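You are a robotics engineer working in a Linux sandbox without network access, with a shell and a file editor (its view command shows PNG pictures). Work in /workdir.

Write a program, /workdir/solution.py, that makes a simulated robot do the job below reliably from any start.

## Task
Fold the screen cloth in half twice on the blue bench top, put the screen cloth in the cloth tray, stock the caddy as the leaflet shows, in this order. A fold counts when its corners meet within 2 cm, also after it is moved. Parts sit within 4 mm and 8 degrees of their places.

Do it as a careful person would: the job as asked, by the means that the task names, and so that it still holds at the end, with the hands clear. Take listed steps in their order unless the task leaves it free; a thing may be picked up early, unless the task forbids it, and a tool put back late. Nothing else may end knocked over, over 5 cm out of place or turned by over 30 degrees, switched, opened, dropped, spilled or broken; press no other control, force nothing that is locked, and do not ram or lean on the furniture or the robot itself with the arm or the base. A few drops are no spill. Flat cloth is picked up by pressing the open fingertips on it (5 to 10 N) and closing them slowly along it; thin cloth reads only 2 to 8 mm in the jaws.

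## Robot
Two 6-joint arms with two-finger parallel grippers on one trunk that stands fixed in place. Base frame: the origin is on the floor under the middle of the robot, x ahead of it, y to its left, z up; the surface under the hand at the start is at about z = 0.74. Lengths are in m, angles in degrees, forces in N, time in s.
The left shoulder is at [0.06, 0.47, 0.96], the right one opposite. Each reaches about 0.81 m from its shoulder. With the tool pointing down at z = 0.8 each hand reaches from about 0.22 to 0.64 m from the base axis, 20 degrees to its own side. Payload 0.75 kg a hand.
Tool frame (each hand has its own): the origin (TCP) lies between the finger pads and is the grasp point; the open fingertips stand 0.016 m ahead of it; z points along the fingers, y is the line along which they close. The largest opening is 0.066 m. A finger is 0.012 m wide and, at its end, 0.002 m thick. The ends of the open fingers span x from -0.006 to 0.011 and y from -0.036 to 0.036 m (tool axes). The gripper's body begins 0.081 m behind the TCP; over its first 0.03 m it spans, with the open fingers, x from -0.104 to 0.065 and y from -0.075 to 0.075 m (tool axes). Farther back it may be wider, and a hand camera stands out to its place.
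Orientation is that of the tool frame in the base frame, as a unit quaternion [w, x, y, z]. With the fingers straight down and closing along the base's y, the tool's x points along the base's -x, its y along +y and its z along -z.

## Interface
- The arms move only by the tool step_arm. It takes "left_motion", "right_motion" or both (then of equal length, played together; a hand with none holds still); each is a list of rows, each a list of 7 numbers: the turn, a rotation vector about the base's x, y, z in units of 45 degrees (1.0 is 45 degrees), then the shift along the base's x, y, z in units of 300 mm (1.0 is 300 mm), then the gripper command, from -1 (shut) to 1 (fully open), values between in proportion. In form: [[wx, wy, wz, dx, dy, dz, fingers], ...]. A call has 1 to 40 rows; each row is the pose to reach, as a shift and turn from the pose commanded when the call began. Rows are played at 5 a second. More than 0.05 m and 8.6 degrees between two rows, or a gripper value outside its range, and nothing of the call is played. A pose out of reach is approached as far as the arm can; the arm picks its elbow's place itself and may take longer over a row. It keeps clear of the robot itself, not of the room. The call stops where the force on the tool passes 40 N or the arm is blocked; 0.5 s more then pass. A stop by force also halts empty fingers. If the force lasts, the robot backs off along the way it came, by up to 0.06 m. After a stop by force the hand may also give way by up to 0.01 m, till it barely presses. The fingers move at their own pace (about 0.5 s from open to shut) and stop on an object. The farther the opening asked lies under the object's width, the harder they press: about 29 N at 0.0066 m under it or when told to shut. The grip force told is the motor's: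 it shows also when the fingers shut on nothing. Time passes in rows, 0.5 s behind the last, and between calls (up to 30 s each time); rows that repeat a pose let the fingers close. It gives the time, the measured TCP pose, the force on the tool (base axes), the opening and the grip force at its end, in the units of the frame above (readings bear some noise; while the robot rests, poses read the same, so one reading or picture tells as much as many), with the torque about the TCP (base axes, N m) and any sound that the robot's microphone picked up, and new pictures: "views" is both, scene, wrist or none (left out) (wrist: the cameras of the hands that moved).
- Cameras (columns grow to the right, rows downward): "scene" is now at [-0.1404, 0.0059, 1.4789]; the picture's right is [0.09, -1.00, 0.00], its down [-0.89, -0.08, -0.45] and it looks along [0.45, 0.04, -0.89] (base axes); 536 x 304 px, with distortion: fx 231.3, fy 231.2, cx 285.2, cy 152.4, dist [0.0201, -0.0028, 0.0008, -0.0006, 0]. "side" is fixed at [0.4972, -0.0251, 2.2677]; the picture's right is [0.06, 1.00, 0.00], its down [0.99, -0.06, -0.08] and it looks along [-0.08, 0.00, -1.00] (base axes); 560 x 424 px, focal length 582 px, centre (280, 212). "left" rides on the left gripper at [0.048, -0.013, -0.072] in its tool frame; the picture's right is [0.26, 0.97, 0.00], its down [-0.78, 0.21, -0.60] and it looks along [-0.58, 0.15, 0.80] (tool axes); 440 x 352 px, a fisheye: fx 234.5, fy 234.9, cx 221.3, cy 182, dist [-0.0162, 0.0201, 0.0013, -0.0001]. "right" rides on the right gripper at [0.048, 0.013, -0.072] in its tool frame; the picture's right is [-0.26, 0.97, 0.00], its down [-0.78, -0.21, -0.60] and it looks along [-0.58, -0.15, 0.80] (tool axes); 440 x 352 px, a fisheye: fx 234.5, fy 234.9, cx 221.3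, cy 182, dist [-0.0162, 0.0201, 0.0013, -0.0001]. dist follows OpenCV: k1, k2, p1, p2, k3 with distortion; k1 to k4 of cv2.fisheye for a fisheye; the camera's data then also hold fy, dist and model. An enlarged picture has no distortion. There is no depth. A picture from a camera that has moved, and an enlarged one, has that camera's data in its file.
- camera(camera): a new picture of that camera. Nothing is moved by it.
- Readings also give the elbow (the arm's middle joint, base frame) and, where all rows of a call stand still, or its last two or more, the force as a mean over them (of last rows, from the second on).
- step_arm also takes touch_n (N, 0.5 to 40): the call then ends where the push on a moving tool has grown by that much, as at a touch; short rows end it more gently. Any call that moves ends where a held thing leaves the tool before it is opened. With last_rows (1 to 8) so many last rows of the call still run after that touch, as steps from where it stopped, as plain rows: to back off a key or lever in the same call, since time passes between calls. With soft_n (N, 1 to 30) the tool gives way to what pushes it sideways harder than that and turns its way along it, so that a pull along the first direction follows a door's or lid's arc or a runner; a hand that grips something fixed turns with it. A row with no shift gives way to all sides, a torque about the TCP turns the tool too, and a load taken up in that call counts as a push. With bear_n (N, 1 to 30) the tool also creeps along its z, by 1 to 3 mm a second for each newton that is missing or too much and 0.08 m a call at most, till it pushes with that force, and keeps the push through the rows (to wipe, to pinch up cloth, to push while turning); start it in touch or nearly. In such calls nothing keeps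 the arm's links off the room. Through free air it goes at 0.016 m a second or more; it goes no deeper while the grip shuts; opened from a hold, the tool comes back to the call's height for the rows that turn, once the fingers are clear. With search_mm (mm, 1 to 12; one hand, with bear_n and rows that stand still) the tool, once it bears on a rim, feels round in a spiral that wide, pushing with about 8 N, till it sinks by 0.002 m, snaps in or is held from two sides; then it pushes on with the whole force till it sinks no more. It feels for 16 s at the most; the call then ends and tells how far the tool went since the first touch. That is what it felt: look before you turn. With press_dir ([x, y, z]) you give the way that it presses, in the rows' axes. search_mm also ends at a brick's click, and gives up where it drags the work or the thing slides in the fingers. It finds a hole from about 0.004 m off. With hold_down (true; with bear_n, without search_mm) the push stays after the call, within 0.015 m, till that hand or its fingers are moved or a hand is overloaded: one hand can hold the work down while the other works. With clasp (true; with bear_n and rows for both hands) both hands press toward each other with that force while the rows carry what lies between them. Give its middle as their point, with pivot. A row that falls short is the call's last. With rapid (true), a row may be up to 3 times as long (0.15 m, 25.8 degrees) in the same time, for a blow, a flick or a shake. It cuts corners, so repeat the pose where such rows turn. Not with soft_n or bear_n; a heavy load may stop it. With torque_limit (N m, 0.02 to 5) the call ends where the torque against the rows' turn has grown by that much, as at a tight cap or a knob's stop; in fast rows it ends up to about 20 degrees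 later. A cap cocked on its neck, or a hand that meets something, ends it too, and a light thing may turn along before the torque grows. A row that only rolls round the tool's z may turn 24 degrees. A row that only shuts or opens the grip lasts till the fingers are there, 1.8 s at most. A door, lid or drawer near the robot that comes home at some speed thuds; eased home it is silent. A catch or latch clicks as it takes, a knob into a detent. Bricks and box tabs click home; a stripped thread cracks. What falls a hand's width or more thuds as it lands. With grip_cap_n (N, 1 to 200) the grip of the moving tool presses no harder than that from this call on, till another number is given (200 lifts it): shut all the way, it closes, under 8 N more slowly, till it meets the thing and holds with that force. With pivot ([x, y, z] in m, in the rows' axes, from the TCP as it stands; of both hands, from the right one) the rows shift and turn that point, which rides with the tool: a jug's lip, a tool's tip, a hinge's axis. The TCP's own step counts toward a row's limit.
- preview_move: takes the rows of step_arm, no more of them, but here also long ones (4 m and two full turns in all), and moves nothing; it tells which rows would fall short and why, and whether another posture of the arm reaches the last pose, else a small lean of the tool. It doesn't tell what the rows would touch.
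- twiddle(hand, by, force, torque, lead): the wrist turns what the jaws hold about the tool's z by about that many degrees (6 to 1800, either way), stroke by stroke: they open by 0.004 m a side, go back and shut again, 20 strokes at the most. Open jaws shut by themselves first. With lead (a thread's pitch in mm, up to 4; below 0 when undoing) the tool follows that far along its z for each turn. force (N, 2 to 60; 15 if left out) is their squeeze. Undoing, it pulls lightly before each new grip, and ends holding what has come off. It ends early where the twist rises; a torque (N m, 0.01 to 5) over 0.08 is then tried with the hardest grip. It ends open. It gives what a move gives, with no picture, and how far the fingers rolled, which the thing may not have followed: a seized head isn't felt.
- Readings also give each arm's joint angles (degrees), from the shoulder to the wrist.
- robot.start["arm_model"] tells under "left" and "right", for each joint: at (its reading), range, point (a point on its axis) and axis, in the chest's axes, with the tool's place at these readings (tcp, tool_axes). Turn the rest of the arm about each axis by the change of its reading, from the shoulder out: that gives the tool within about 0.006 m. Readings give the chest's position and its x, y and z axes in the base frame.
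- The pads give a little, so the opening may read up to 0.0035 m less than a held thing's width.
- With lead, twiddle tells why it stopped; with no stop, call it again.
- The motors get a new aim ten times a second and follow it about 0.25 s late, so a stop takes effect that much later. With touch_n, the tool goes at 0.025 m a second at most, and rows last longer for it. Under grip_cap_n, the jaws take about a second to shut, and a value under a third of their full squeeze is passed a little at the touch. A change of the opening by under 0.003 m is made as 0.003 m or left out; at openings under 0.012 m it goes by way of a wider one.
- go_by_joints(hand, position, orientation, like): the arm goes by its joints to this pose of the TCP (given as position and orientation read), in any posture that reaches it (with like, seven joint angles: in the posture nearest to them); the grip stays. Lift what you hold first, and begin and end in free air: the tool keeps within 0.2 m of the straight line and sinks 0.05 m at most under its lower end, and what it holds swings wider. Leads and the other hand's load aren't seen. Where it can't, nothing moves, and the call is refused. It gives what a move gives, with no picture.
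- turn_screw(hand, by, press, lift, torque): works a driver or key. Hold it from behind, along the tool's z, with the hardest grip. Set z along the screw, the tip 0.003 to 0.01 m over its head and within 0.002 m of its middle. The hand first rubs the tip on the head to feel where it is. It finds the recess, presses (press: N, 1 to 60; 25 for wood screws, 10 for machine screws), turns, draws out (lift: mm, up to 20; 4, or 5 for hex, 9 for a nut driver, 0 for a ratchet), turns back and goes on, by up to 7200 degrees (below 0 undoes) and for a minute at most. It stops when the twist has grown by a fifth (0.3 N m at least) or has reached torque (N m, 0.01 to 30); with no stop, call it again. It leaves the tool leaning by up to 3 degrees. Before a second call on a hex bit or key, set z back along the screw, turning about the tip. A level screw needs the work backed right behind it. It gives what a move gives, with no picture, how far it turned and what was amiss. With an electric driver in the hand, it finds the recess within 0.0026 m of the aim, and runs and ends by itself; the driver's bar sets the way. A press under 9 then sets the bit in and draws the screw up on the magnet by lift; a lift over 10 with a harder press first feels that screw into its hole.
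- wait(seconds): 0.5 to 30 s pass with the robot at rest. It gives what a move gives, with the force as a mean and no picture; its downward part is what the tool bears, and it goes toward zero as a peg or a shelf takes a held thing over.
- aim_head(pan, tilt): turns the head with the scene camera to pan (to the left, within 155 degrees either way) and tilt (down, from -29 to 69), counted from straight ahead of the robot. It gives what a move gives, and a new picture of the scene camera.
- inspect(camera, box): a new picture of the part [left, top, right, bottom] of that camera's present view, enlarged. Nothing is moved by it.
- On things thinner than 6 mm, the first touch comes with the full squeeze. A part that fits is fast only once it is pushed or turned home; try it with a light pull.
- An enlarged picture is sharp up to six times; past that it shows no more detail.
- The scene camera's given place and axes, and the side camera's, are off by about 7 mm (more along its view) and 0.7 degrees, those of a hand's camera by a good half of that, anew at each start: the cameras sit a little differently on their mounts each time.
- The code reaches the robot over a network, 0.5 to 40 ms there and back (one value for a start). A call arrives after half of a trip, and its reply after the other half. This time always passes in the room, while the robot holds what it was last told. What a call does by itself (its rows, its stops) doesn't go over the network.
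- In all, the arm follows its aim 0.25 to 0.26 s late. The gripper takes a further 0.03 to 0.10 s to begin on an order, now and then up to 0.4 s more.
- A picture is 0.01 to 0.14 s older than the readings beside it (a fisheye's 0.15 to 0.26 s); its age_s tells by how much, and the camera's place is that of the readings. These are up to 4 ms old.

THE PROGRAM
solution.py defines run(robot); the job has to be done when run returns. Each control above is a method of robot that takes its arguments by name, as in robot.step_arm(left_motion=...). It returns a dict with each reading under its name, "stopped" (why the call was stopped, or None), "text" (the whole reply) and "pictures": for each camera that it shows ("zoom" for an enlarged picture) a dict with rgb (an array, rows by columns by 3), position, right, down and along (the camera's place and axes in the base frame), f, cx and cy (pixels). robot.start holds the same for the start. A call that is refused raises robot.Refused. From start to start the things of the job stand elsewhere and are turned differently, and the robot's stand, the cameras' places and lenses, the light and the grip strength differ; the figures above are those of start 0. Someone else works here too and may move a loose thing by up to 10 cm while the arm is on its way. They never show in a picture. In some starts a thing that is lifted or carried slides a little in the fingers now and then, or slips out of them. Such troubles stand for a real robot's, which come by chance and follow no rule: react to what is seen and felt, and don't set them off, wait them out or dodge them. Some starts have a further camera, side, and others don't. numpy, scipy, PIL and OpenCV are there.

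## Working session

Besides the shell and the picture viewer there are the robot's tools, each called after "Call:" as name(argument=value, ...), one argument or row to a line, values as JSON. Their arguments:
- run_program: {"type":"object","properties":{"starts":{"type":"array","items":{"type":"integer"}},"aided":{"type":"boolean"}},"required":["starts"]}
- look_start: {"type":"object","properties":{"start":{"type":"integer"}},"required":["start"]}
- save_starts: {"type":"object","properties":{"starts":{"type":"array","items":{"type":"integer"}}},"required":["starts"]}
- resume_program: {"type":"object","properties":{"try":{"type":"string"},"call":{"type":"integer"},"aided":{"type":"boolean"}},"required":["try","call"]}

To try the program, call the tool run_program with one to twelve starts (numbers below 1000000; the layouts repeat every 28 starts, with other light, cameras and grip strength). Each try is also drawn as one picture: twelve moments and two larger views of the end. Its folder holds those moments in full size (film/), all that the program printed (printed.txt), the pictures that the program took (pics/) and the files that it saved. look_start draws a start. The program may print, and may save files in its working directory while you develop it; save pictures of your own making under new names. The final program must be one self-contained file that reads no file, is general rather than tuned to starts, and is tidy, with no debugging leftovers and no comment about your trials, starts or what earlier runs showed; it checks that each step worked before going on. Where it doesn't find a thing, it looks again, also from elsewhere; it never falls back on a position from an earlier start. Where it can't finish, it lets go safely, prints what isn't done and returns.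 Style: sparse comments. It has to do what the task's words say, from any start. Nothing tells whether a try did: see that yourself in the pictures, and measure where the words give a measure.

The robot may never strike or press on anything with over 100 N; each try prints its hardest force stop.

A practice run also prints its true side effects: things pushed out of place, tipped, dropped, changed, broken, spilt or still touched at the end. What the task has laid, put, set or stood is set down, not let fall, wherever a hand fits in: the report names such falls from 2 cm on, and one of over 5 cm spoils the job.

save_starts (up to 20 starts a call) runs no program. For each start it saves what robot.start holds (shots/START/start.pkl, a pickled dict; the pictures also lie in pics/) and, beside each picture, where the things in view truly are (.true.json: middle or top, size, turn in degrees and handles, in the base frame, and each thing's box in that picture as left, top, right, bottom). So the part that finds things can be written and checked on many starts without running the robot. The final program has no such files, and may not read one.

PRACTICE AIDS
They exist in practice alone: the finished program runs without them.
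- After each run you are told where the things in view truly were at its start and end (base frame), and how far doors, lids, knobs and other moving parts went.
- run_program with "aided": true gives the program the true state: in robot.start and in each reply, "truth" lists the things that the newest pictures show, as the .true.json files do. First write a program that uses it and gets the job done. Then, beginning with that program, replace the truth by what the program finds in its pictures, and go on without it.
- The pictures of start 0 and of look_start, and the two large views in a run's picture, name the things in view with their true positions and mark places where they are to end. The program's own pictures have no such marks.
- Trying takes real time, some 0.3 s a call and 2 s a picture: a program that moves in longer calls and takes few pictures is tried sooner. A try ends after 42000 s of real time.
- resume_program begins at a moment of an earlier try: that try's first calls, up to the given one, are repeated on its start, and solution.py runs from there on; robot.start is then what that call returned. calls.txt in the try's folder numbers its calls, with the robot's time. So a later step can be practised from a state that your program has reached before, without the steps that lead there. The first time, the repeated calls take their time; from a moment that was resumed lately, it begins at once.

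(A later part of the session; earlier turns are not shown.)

Call:
run_program(
  starts=[589,590,591,592,593,594,595,596,597,598,599,600],
)

```text
start 589: the program ran to its end; ended at 447 s after 279 calls; force stops 0; side effects: none; picture: runs/301_start589/film.png
truly, at the start (base frame, m): screen cloth middle [0.454, 0.068, 0.741], its own corners [[0.282, 0.191, 0.741], [0.33, -0.103, 0.741], [0.624, -0.05, 0.742], [0.576, 0.234, 0.741]], 100% lying open; blue bench top top [0.585, 0.025, 0.74], turned -90.0 degrees; cloth tray inside top [0.435, 0.36, 0.744], turned -90.0 degrees; cleaning caddy middle [0.59, -0.249, 0.754], turned -90.0 degrees; solvent bottle middle [0.393, -0.485, 0.793], turned -72.0 degrees; screen spray middle [0.276, -0.143, 0.794], turned -8.0 degrees; finger cot tube middle [0.443, -0.179, 0.775], turned 6.0 degrees; air blower middle [0.414, -0.249, 0.794], turned -133.0 degrees; swab tube middle [0.472, -0.348, 0.783], turned 159.0 degrees; lens brush middle [0.32, -0.318, 0.78], turned 58.0 degrees; inspection torch middle [0.305, -0.407, 0.782], turned 4.0 degrees; sticker tub middle [0.323, -0.252, 0.769], turned -159.0 degrees; cloth tray middle [0.435, 0.36, 0.752], turned -90.0 degrees
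truly, at the end (base frame, m): screen cloth middle [0.432, 0.38, 0.748], its own corners [[0.503, 0.307, 0.747], [0.494, 0.305, 0.756], [0.495, 0.311, 0.76], [0.498, 0.311, 0.745]], 27% lying open; blue bench top top [0.585, 0.025, 0.74], turned -90.0 degrees; cloth tray inside top [0.435, 0.36, 0.744], turned -90.0 degrees; cleaning caddy middle [0.59, -0.249, 0.754], turned -90.0 degrees; solvent bottle middle [0.621, -0.16, 0.798], turned -41.0 degrees; screen spray middle [0.62, -0.22, 0.799], turned -40.0 degrees; finger cot tube middle [0.621, -0.274, 0.78], turned 38.0 degrees; air blower middle [0.621, -0.335, 0.799], turned -151.0 degrees; swab tube middle [0.556, -0.162, 0.788], turned 174.0 degrees; lens brush middle [0.556, -0.22, 0.785], turned 95.0 degrees; inspection torch middle [0.557, -0.274, 0.787], turned 11.0 degrees; sticker tub middle [0.558, -0.335, 0.774], turned 178.0 degrees; cloth tray middle [0.435, 0.36, 0.752], turned -90.0 degrees; red lead middle [0.392, -0.915, 0.742]

start 590: the program ran to its end; ended at 447 s after 292 calls; force stops 0; side effects: none; picture: runs/301_start590/film.png
truly, at the start (base frame, m): screen cloth middle [0.481, -0.008, 0.741], its own corners [[0.313, 0.12, 0.741], [0.352, -0.175, 0.741], [0.647, -0.131, 0.742], [0.608, 0.155, 0.741]], 100% lying open; blue bench top top [0.585, -0.025, 0.74], turned -90.0 degrees; cloth tray inside top [0.435, 0.31, 0.744], turned -90.0 degrees; cleaning caddy middle [0.577, -0.279, 0.754], turned -90.0 degrees; solvent bottle middle [0.414, -0.362, 0.793], turned -158.0 degrees; screen spray middle [0.302, -0.279, 0.794], turned 130.0 degrees; finger cot tube middle [0.563, -0.492, 0.775], turned -1.0 degrees; air blower middle [0.291, -0.413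, 0.794], turned 99.0 degrees; swab tube middle [0.467, -0.485, 0.783], turned -121.0 degrees; lens brush middle [0.429, -0.276, 0.78], turned -69.0 degrees; inspection torch middle [0.362, -0.579, 0.782], turned 43.0 degrees; sticker tub middle [0.374, -0.206, 0.769], turned -63.0 degrees; cloth tray middle [0.435, 0.31, 0.752], turned -90.0 degrees
truly, at the end (base frame, m): screen cloth middle [0.433, 0.317, 0.748], its own corners [[0.507, 0.247, 0.747], [0.503, 0.243, 0.748], [0.505, 0.256, 0.758], [0.501, 0.251, 0.745]], 27% lying open; blue bench top top [0.585, -0.025, 0.74], turned -90.0 degrees; cloth tray inside top [0.435, 0.31, 0.744], turned -90.0 degrees; cleaning caddy middle [0.577, -0.279, 0.754], turned -90.0 degrees; solvent bottle middle [0.609, -0.189, 0.798], turned -180.0 degrees; screen spray middle [0.607, -0.25, 0.799], turned 119.0 degrees; finger cot tube middle [0.608, -0.302, 0.78], turned 66.0 degrees; air blower middle [0.61, -0.365, 0.799], turned 90.0 degrees; swab tube middle [0.543, -0.192, 0.788], turned -90.0 degrees; lens brush middle [0.543, -0.251, 0.785], turned -23.0 degrees; inspection torch middle [0.544, -0.304, 0.787], turned 81.0 degrees; sticker tub middle [0.544, -0.366, 0.774], turned -89.0 degrees; cloth tray middle [0.435, 0.31, 0.752], turned -90.0 degrees

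start 591: the program ran to its end; ended at 433 s after 266 calls; force stops 0; side effects: none; picture: runs/301_start591/film.png
truly, at the start (base frame, m): screen cloth middle [0.457, 0.018, 0.741], its own corners [[0.303, 0.163, 0.741], [0.311, -0.135, 0.741], [0.61, -0.122, 0.742], [0.6, 0.167, 0.741]], 100% lying open; blue bench top top [0.585, -0.025, 0.74], turned -90.0 degrees; cloth tray inside top [0.435, 0.31, 0.744], turned -90.0 degrees; cleaning caddy middle [0.546, -0.325, 0.754], turned -91.0 degrees; solvent bottle middle [0.39, -0.497, 0.793], turned -140.0 degrees; screen spray middle [0.364, -0.224, 0.794], turned -172.0 degrees; finger cot tube middle [0.261, -0.328, 0.775], turned -76.0 degrees; air blower middle [0.297, -0.207, 0.794], turned 120.0 degrees; swab tube middle [0.429, -0.283, 0.783], turned -7.0 degrees; lens brush middle [0.446, -0.42, 0.78], turned -14.0 degrees; inspection torch middle [0.323, -0.293, 0.782], turned -31.0 degrees; sticker tub middle [0.348, -0.408, 0.769], turned 25.0 degrees; cloth tray middle [0.435, 0.31, 0.752], turned -90.0 degrees
truly, at the end (base frame, m): screen cloth middle [0.433, 0.324, 0.748], its own corners [[0.502, 0.257, 0.747], [0.503, 0.253, 0.755], [0.503, 0.258, 0.759], [0.499, 0.258, 0.745]], 24% lying open; blue bench top top [0.585, -0.025, 0.74], turned -90.0 degrees; cloth tray inside top [0.435, 0.31, 0.744], turned -90.0 degrees; cleaning caddy middle [0.546, -0.325, 0.754], turned -91.0 degrees; solvent bottle middle [0.578, -0.239, 0.798], turned -71.0 degrees; screen spray middle [0.578, -0.297, 0.799], turned 167.0 degrees; finger cot tube middle [0.576, -0.351, 0.78], turned -58.0 degrees; air blower middle [0.576, -0.413, 0.799], turned 79.0 degrees; swab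 tube middle [0.515, -0.237, 0.788], turned -7.0 degrees; lens brush middle [0.512, -0.296, 0.785], turned 50.0 degrees; inspection torch middle [0.513, -0.35, 0.787], turned -50.0 degrees; sticker tub middle [0.51, -0.411, 0.774], turned 20.0 degrees; cloth tray middle [0.435, 0.31, 0.752], turned -90.0 degrees

start 592: the program ran to its end; ended at 512 s after 314 calls; force stops 0; side effects: none; picture: runs/301_start592/film.png
truly, at the start (base frame, m): screen cloth middle [0.408, 0.162, 0.741], its own corners [[0.249, 0.301, 0.741], [0.268, 0.004, 0.741], [0.566, 0.028, 0.742], [0.545, 0.316, 0.741]], 100% lying open; blue bench top top [0.535, 0.125, 0.74], turned -90.0 degrees; cloth tray inside top [0.385, 0.46, 0.744], turned -90.0 degrees; cleaning caddy middle [0.465, -0.237, 0.754], turned -92.0 degrees; solvent bottle middle [0.212, -0.112, 0.793], turned -21.0 degrees; screen spray middle [0.48, -0.032, 0.794], turned -90.0 degrees; finger cot tube middle [0.293, -0.414, 0.775], turned 147.0 degrees; air blower middle [0.338, -0.203, 0.794], turned -84.0 degrees; swab tube middle [0.289, -0.329, 0.783], turned 60.0 degrees; lens brush middle [0.314, -0.14, 0.78], turned -93.0 degrees; inspection torch middle [0.256, -0.038, 0.782], turned 156.0 degrees; sticker tub middle [0.225, -0.371, 0.769], turned -43.0 degrees; cloth tray middle [0.385, 0.46, 0.752], turned -90.0 degrees; leaflet middle [0.702, -0.089, 0.873], turned -78.0 degrees
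truly, at the end (base frame, m): screen cloth middle [0.386, 0.469, 0.748], its own corners [[0.459, 0.4, 0.746], [0.456, 0.395, 0.757], [0.458, 0.409, 0.759], [0.453, 0.403, 0.745]], 27% lying open; blue bench top top [0.535, 0.125, 0.74], turned -90.0 degrees; cloth tray inside top [0.385, 0.46, 0.744], turned -90.0 degrees; cleaning caddy middle [0.465, -0.237, 0.754], turned -92.0 degrees; solvent bottle middle [0.497, -0.152, 0.798], turned 100.0 degrees; screen spray middle [0.495, -0.21, 0.799], turned -105.0 degrees; finger cot tube middle [0.494, -0.263, 0.78], turned -162.0 degrees; air blower middle [0.494, -0.325, 0.799], turned -127.0 degrees; swab tube middle [0.433, -0.148, 0.788], turned 69.0 degrees; lens brush middle [0.432, -0.208, 0.785], turned -80.0 degrees; inspection torch middle [0.431, -0.26, 0.787], turned 119.0 degrees; sticker tub middle [0.428, -0.321, 0.774], turned -21.0 degrees; cloth tray middle [0.385, 0.46, 0.752], turned -90.0 degrees; red lead middle [0.342, -0.815, 0.742]; red power plug middle [0.49, -0.78, 0.745], turned -90.0 degrees; red usb plug middle [0.488, -0.85, 0.744], turned -90.0 degrees

start 593: the program ran to its end; ended at 506 s after 319 calls; force stops 0; side effects: none; picture: runs/301_start593/film.png
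truly, at the start (base frame, m): screen cloth middle [0.521, -0.015, 0.741], its own corners [[0.369, 0.131, 0.741], [0.374, -0.166, 0.741], [0.672, -0.156, 0.742], [0.665, 0.132, 0.741]], 100% lying open; blue bench top top [0.635, -0.025, 0.74], turned -90.0 degrees; cloth tray inside top [0.485, 0.31, 0.744], turned -90.0 degrees; cleaning caddy middle [0.605, -0.385, 0.754], turned -91.0 degrees; solvent bottle middle [0.486, -0.205, 0.793], turned -89.0 degrees; screen spray middle [0.385, -0.201, 0.794], turned -32.0 degrees; finger cot tube middle [0.404, -0.441, 0.775], turned -43.0 degrees; air blower middle [0.486, -0.332, 0.794], turned 82.0 degrees; swab tube middle [0.344, -0.476, 0.783], turned 170.0 degrees; lens brush middle [0.526, -0.542, 0.78], turned -161.0 degrees; inspection torch middle [0.494, -0.4, 0.782], turned 153.0 degrees; sticker tub middle [0.381, -0.376, 0.769], turned -63.0 degrees; cloth tray middle [0.485, 0.31, 0.752], turned -90.0 degrees
truly, at the end (base frame, m): screen cloth middle [0.485, 0.31, 0.748], its own corners [[0.557, 0.239, 0.746], [0.555, 0.237, 0.757], [0.558, 0.252, 0.76], [0.549, 0.242, 0.745]], 27% lying open; blue bench top top [0.635, -0.025, 0.74], turned -90.0 degrees; cloth tray inside top [0.485, 0.31, 0.744], turned -90.0 degrees; cleaning caddy middle [0.605, -0.385, 0.754], turned -91.0 degrees; solvent bottle middle [0.636, -0.297, 0.798], turned -139.0 degrees; screen spray middle [0.635, -0.355, 0.799], turned -60.0 degrees; finger cot tube middle [0.635, -0.411, 0.78], turned -2.0 degrees; air blower middle [0.635, -0.471, 0.799], turned 15.0 degrees; swab tube middle [0.573, -0.296, 0.788], turned -172.0 degrees; lens brush middle [0.571, -0.356, 0.785], turned -80.0 degrees; inspection torch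 middle [0.572, -0.409, 0.787], turned 151.0 degrees; sticker tub middle [0.57, -0.471, 0.774], turned -79.0 degrees; cloth tray middle [0.485, 0.31, 0.752], turned -90.0 degrees

start 594: the program ran to its end; ended at 517 s after 333 calls; force stops 0; side effects: none; picture: runs/301_start594/film.png
truly, at the start (base frame, m): screen cloth middle [0.444, 0.119, 0.741], its own corners [[0.29, 0.264, 0.741], [0.299, -0.034, 0.741], [0.597, -0.02, 0.742], [0.587, 0.268, 0.741]], 100% lying open; blue bench top top [0.585, 0.075, 0.74], turned -90.0 degrees; cloth tray inside top [0.435, 0.41, 0.744], turned -90.0 degrees; cleaning caddy middle [0.524, -0.254, 0.754], turned -99.0 degrees; solvent bottle middle [0.371, -0.22, 0.793], turned -8.0 degrees; screen spray middle [0.424, -0.088, 0.794], turned -69.0 degrees; finger cot tube middle [0.331, -0.1, 0.775], turned 79.0 degrees; air blower middle [0.31, -0.399, 0.794], turned 13.0 degrees; swab tube middle [0.398, -0.156, 0.783], turned -130.0 degrees; lens brush middle [0.26, -0.294, 0.78], turned 160.0 degrees; inspection torch middle [0.283, -0.069, 0.782], turned -93.0 degrees; sticker tub middle [0.288, -0.167, 0.769], turned 164.0 degrees; cloth tray middle [0.435, 0.41, 0.752], turned -90.0 degrees
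truly, at the end (base frame, m): screen cloth middle [0.434, 0.431, 0.748], its own corners [[0.503, 0.358, 0.746], [0.499, 0.356, 0.757], [0.501, 0.366, 0.76], [0.495, 0.36, 0.745]], 26% lying open; blue bench top top [0.585, 0.075, 0.74], turned -90.0 degrees; cloth tray inside top [0.435, 0.41, 0.744], turned -90.0 degrees; cleaning caddy middle [0.524, -0.254, 0.754], turned -99.0 degrees; solvent bottle middle [0.568, -0.172, 0.798], turned 14.0 degrees; screen spray middle [0.559, -0.23, 0.799], turned -90.0 degrees; finger cot tube middle [0.551, -0.282, 0.78], turned 147.0 degrees; air blower middle [0.541, -0.344, 0.799], turned 12.0 degrees; swab tube middle [0.504, -0.161, 0.788], turned -138.0 degrees; lens brush middle [0.494, -0.218, 0.785], turned 179.0 degrees; inspection torch middle [0.486, -0.274, 0.787], turned -129.0 degrees; sticker tub middle [0.476, -0.333, 0.774], turned 129.0 degrees; cloth tray middle [0.435, 0.41, 0.752], turned -90.0 degrees; red lead middle [0.392, -0.865, 0.742]; red power plug middle [0.54, -0.83, 0.745], turned -90.0 degrees

start 595: the program ran to its end; ended at 435 s after 282 calls; force stops 0; side effects: none; picture: runs/301_start595/film.png
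truly, at the start (base frame, m): screen cloth middle [0.418, 0.014, 0.741], its own corners [[0.25, 0.142, 0.741], [0.289, -0.153, 0.741], [0.584, -0.109, 0.742], [0.545, 0.177, 0.741]], 100% lying open; blue bench top top [0.535, -0.025, 0.74], turned -90.0 degrees; cloth tray inside top [0.385, 0.31, 0.744], turned -90.0 degrees; cleaning caddy middle [0.491, -0.402, 0.754], turned -100.0 degrees; solvent bottle middle [0.251, -0.336, 0.793], turned -157.0 degrees; screen spray middle [0.341, -0.402, 0.794], turned 72.0 degrees; finger cot tube middle [0.331, -0.223, 0.775], turned -139.0 degrees; air blower middle [0.351, -0.326, 0.794], turned -103.0 degrees; swab tube middle [0.206, -0.4, 0.783], turned 161.0 degrees; lens brush middle [0.498, -0.223, 0.78], turned -71.0 degrees; inspection torch middle [0.243, -0.488, 0.782], turned -122.0 degrees; sticker tub middle [0.27, -0.187, 0.769], turned 3.0 degrees; cloth tray middle [0.385, 0.31, 0.752], turned -90.0 degrees; leaflet middle [0.755, -0.314, 0.873], turned -88.0 degrees
truly, at the end (base frame, m): screen cloth middle [0.384, 0.331, 0.748], its own corners [[0.448, 0.253, 0.747], [0.445, 0.252, 0.755], [0.446, 0.259, 0.76], [0.446, 0.257, 0.745]], 26% lying open; blue bench top top [0.535, -0.025, 0.74], turned -90.0 degrees; cloth tray inside top [0.385, 0.31, 0.744], turned -90.0 degrees; cleaning caddy middle [0.491, -0.402, 0.754], turned -100.0 degrees; solvent bottle middle [0.535, -0.322, 0.798], turned -144.0 degrees; screen spray middle [0.527, -0.377, 0.799], turned 69.0 degrees; finger cot tube middle [0.517, -0.431, 0.78], turned -136.0 degrees; air blower middle [0.508, -0.492, 0.799], turned -136.0 degrees; swab tube middle [0.473, -0.309, 0.788], turned -174.0 degrees; lens brush middle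 [0.462, -0.368, 0.785], turned -36.0 degrees; inspection torch middle [0.454, -0.42, 0.787], turned -110.0 degrees; sticker tub middle [0.444, -0.482, 0.774], turned -55.0 degrees; cloth tray middle [0.385, 0.31, 0.752], turned -90.0 degrees

start 596: the program ran to its end; ended at 508 s after 325 calls; force stops 0; side effects: none; picture: runs/301_start596/film.png
truly, at the start (base frame, m): screen cloth middle [0.482, 0.098, 0.741], its own corners [[0.336, 0.251, 0.741], [0.329, -0.047, 0.741], [0.627, -0.049, 0.742], [0.632, 0.239, 0.741]], 99% lying open; blue bench top top [0.585, 0.075, 0.74], turned -90.0 degrees; cloth tray inside top [0.435, 0.41, 0.744], turned -90.0 degrees; cleaning caddy middle [0.576, -0.251, 0.754], turned -91.0 degrees; solvent bottle middle [0.423, -0.086, 0.793], turned 175.0 degrees; screen spray middle [0.421, -0.44, 0.794], turned -120.0 degrees; finger cot tube middle [0.366, -0.113, 0.775], turned -19.0 degrees; air blower middle [0.34, -0.398, 0.794], turned -88.0 degrees; swab tube middle [0.439, -0.245, 0.783], turned -105.0 degrees; lens brush middle [0.369, -0.183, 0.78], turned 39.0 degrees; inspection torch middle [0.273, -0.37, 0.782], turned 85.0 degrees; sticker tub middle [0.299, -0.183, 0.769], turned -180.0 degrees
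truly, at the end (base frame, m): screen cloth middle [0.435, 0.421, 0.749], its own corners [[0.521, 0.369, 0.745], [0.516, 0.362, 0.754], [0.513, 0.363, 0.757], [0.509, 0.369, 0.745]], 26% lying open; blue bench top top [0.585, 0.075, 0.74], turned -90.0 degrees; cloth tray inside top [0.435, 0.41, 0.744], turned -90.0 degrees; cleaning caddy middle [0.576, -0.251, 0.754], turned -91.0 degrees; solvent bottle middle [0.609, -0.162, 0.798], turned 146.0 degrees; screen spray middle [0.606, -0.222, 0.799], turned -101.0 degrees; finger cot tube middle [0.606, -0.276, 0.78], turned -9.0 degrees; air blower middle [0.605, -0.338, 0.799], turned -89.0 degrees; swab tube middle [0.543, -0.164, 0.788], turned -104.0 degrees; lens brush middle [0.541, -0.222, 0.785], turned 63.0 degrees; inspection torch middle [0.542, -0.276, 0.787], turned 81.0 degrees; sticker tub middle [0.541, -0.336, 0.774], turned 145.0 degrees; cloth tray middle [0.435, 0.41, 0.752], turned -90.0 degrees; red lead middle [0.392, -0.865, 0.742]; red power plug middle [0.54, -0.83, 0.745], turned -90.0 degrees

start 597: the program ran to its end; ended at 455 s after 288 calls; force stops 0; side effects: none; picture: runs/301_start597/film.png
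truly, at the start (base frame, m): screen cloth middle [0.484, 0.059, 0.741], its own corners [[0.342, 0.216, 0.741], [0.327, -0.082, 0.741], [0.625, -0.092, 0.742], [0.638, 0.196, 0.741]], 100% lying open; blue bench top top [0.585, 0.025, 0.74], turned -90.0 degrees; cloth tray inside top [0.435, 0.36, 0.744], turned -90.0 degrees; cleaning caddy middle [0.507, -0.409, 0.754], turned -89.0 degrees; solvent bottle middle [0.352, -0.357, 0.793], turned -1.0 degrees; screen spray middle [0.339, -0.222, 0.794], turned 50.0 degrees; finger cot tube middle [0.291, -0.343, 0.775], turned -10.0 degrees; air blower middle [0.602, -0.226, 0.794], turned 103.0 degrees; swab tube middle [0.274, -0.485, 0.783], turned -42.0 degrees; lens brush middle [0.284, -0.113, 0.78], turned 97.0 degrees; inspection torch middle [0.351, -0.512, 0.782], turned 6.0 degrees; sticker tub middle [0.36, -0.142, 0.769], turned -89.0 degrees; leaflet middle [0.771, -0.227, 0.873], turned -97.0 degrees; cloth tray middle [0.435, 0.36, 0.752], turned -90.0 degrees
truly, at the end (base frame, m): screen cloth middle [0.433, 0.379, 0.748], its own corners [[0.497, 0.312, 0.747], [0.493, 0.288, 0.745], [0.496, 0.297, 0.758], [0.494, 0.317, 0.745]], 28% lying open; blue bench top top [0.585, 0.025, 0.74], turned -90.0 degrees; cloth tray inside top [0.435, 0.36, 0.744], turned -90.0 degrees; cleaning caddy middle [0.507, -0.409, 0.754], turned -89.0 degrees; solvent bottle middle [0.537, -0.321, 0.798], turned 31.0 degrees; screen spray middle [0.537, -0.378, 0.799], turned 20.0 degrees; finger cot tube middle [0.539, -0.433, 0.78], turned 15.0 degrees; air blower middle [0.54, -0.495, 0.799], turned 73.0 degrees; swab tube middle [0.471, -0.322, 0.788], turned -15.0 degrees; lens brush middle [0.471,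 -0.381, 0.785], turned 110.0 degrees; inspection torch middle [0.474, -0.435, 0.787], turned 19.0 degrees; sticker tub middle [0.475, -0.496, 0.774], turned -146.0 degrees; cloth tray middle [0.435, 0.36, 0.752], turned -90.0 degrees; red lead middle [0.392, -0.915, 0.742]

start 598: the program ran to its end; ended at 473 s after 298 calls; force stops 0; side effects: none; picture: runs/301_start598/film.png
truly, at the start (base frame, m): screen cloth middle [0.427, 0.119, 0.741], its own corners [[0.254, 0.241, 0.741], [0.304, -0.053, 0.741], [0.598, 0.002, 0.742], [0.548, 0.286, 0.741]], 100% lying open; blue bench top top [0.585, 0.075, 0.74], turned -90.0 degrees; cloth tray inside top [0.435, 0.41, 0.744], turned -90.0 degrees; cleaning caddy middle [0.546, -0.3, 0.754], turned 111.0 degrees; solvent bottle middle [0.306, -0.212, 0.793], turned 126.0 degrees; screen spray middle [0.442, -0.128, 0.794], turned 157.0 degrees; finger cot tube middle [0.386, -0.201, 0.775], turned 99.0 degrees; air blower middle [0.305, -0.398, 0.794], turned 1.0 degrees; swab tube middle [0.361, -0.3, 0.783], turned -80.0 degrees; lens brush middle [0.324, -0.114, 0.78], turned -101.0 degrees; inspection torch middle [0.319, -0.469, 0.782], turned -78.0 degrees; sticker tub middle [0.269, -0.044, 0.769], turned -130.0 degrees
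truly, at the end (base frame, m): screen cloth middle [0.435, 0.431, 0.748], its own corners [[0.504, 0.358, 0.747], [0.497, 0.356, 0.757], [0.495, 0.362, 0.76], [0.501, 0.362, 0.745]], 26% lying open; blue bench top top [0.585, 0.075, 0.74], turned -90.0 degrees; cloth tray inside top [0.435, 0.41, 0.744], turned -90.0 degrees; cleaning caddy middle [0.546, -0.3, 0.754], turned 111.0 degrees; solvent bottle middle [0.549, -0.393, 0.798], turned 49.0 degrees; screen spray middle [0.528, -0.338, 0.799], turned 130.0 degrees; finger cot tube middle [0.509, -0.287, 0.78], turned 139.0 degrees; air blower middle [0.485, -0.23, 0.799], turned -26.0 degrees; swab tube middle [0.609, -0.37, 0.788], turned -98.0 degrees; lens brush middle [0.588, -0.315, 0.785], turned 153.0 degrees; inspection torch middle [0.569, -0.264, 0.787], turned -56.0 degrees; sticker tub middle [0.548, -0.207, 0.774], turned -164.0 degrees; cloth tray middle [0.435, 0.41, 0.752], turned -90.0 degrees; red lead middle [0.392, -0.865, 0.742]; red power plug middle [0.54, -0.83, 0.745], turned -90.0 degrees

start 599: the program ran to its end; ended at 482 s after 312 calls; force stops 0; side effects: none; picture: runs/301_start599/film.png
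truly, at the start (base frame, m): screen cloth middle [0.395, 0.195, 0.741], its own corners [[0.235, 0.333, 0.741], [0.256, 0.036, 0.741], [0.554, 0.062, 0.742], [0.531, 0.35, 0.741]], 100% lying open; blue bench top top [0.535, 0.175, 0.74], turned -90.0 degrees; cloth tray inside top [0.385, 0.51, 0.744], turned -90.0 degrees; cleaning caddy middle [0.422, -0.049, 0.754], turned -177.0 degrees; solvent bottle middle [0.464, -0.297, 0.793], turned -41.0 degrees; screen spray middle [0.249, -0.109, 0.794], turned -102.0 degrees; finger cot tube middle [0.285, -0.393, 0.775], turned -169.0 degrees; air blower middle [0.25, -0.183, 0.794], turned -151.0 degrees; swab tube middle [0.261, -0.28, 0.783], turned -174.0 degrees; lens brush middle [0.224, -0.006, 0.78], turned 94.0 degrees; inspection torch middle [0.389, -0.315, 0.782], turned -103.0 degrees; sticker tub middle [0.361, -0.199, 0.769], turned 160.0 degrees; leaflet middle [0.702, -0.072, 0.873], turned -94.0 degrees; cloth tray middle [0.385, 0.51, 0.752], turned -90.0 degrees
truly, at the end (base frame, m): screen cloth middle [0.387, 0.522, 0.748], its own corners [[0.461, 0.458, 0.746], [0.459, 0.455, 0.755], [0.46, 0.475, 0.75], [0.454, 0.46, 0.745]], 26% lying open; blue bench top top [0.535, 0.175, 0.74], turned -90.0 degrees; cloth tray inside top [0.385, 0.51, 0.744], turned -90.0 degrees; cleaning caddy middle [0.422, -0.049, 0.754], turned -177.0 degrees; solvent bottle middle [0.51, -0.077, 0.798], turned -44.0 degrees; screen spray middle [0.453, -0.078, 0.799], turned -120.0 degrees; finger cot tube middle [0.398, -0.082, 0.78], turned -159.0 degrees; air blower middle [0.338, -0.084, 0.799], turned -124.0 degrees; swab tube middle [0.508, -0.01, 0.788], turned 118.0 degrees; lens brush middle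 [0.45, -0.014, 0.785], turned -57.0 degrees; inspection torch middle [0.396, -0.015, 0.787], turned -74.0 degrees; sticker tub middle [0.336, -0.02, 0.774], turned 177.0 degrees; cloth tray middle [0.385, 0.51, 0.752], turned -90.0 degrees; red lead middle [0.342, -0.765, 0.742]; red power plug middle [0.49, -0.73, 0.745], turned -90.0 degrees; red usb plug middle [0.488, -0.8, 0.744], turned -90.0 degrees

start 600: the program ran to its end; ended at 571 s after 372 calls; force stops 0; side effects: none; picture: runs/301_start600/film.png
truly, at the start (base frame, m): screen cloth middle [0.349, 0.152, 0.741], its own corners [[0.192, 0.293, 0.741], [0.207, -0.004, 0.741], [0.505, 0.016, 0.742], [0.488, 0.304, 0.741]], 100% lying open; blue bench top top [0.535, 0.125, 0.74], turned -90.0 degrees; cloth tray inside top [0.385, 0.46, 0.744], turned -90.0 degrees; cleaning caddy middle [0.508, -0.132, 0.754], turned -95.0 degrees; solvent bottle middle [0.233, -0.319, 0.793], turned -108.0 degrees; screen spray middle [0.429, -0.371, 0.794], turned -19.0 degrees; finger cot tube middle [0.327, -0.307, 0.775], turned -68.0 degrees; air blower middle [0.236, -0.238, 0.794], turned 32.0 degrees; swab tube middle [0.372, -0.219, 0.783], turned -176.0 degrees; lens brush middle [0.336, -0.16, 0.78], turned -105.0 degrees; inspection torch middle [0.222, -0.15, 0.782], turned -155.0 degrees; sticker tub middle [0.344, -0.044, 0.769], turned -70.0 degrees
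truly, at the end (base frame, m): screen cloth middle [0.382, 0.465, 0.748], its own corners [[0.458, 0.414, 0.746], [0.464, 0.419, 0.747], [0.472, 0.414, 0.746], [0.454, 0.416, 0.745]], 27% lying open; blue bench top top [0.535, 0.125, 0.74], turned -90.0 degrees; cloth tray inside top [0.385, 0.46, 0.744], turned -90.0 degrees; cleaning caddy middle [0.508, -0.132, 0.754], turned -95.0 degrees; solvent bottle middle [0.545, -0.047, 0.798], turned -176.0 degrees; screen spray middle [0.541, -0.107, 0.799], turned 4.0 degrees; finger cot tube middle [0.537, -0.161, 0.78], turned -47.0 degrees; air blower middle [0.533, -0.221, 0.799], turned 48.0 degrees; swab tube middle [0.48, -0.043, 0.788], turned -170.0 degrees; lens brush middle [0.476, -0.101, 0.785], turned -130.0 degrees; inspection torch middle [0.472, -0.154, 0.787], turned -121.0 degrees; sticker tub middle [0.468, -0.215, 0.774], turned -92.0 degrees; cloth tray middle [0.385, 0.46, 0.752], turned -90.0 degrees; red lead middle [0.342, -0.815, 0.742]; red power plug middle [0.49, -0.78, 0.745], turned -90.0 degrees; red usb plug middle [0.488, -0.85, 0.744], turned -90.0 degrees
```

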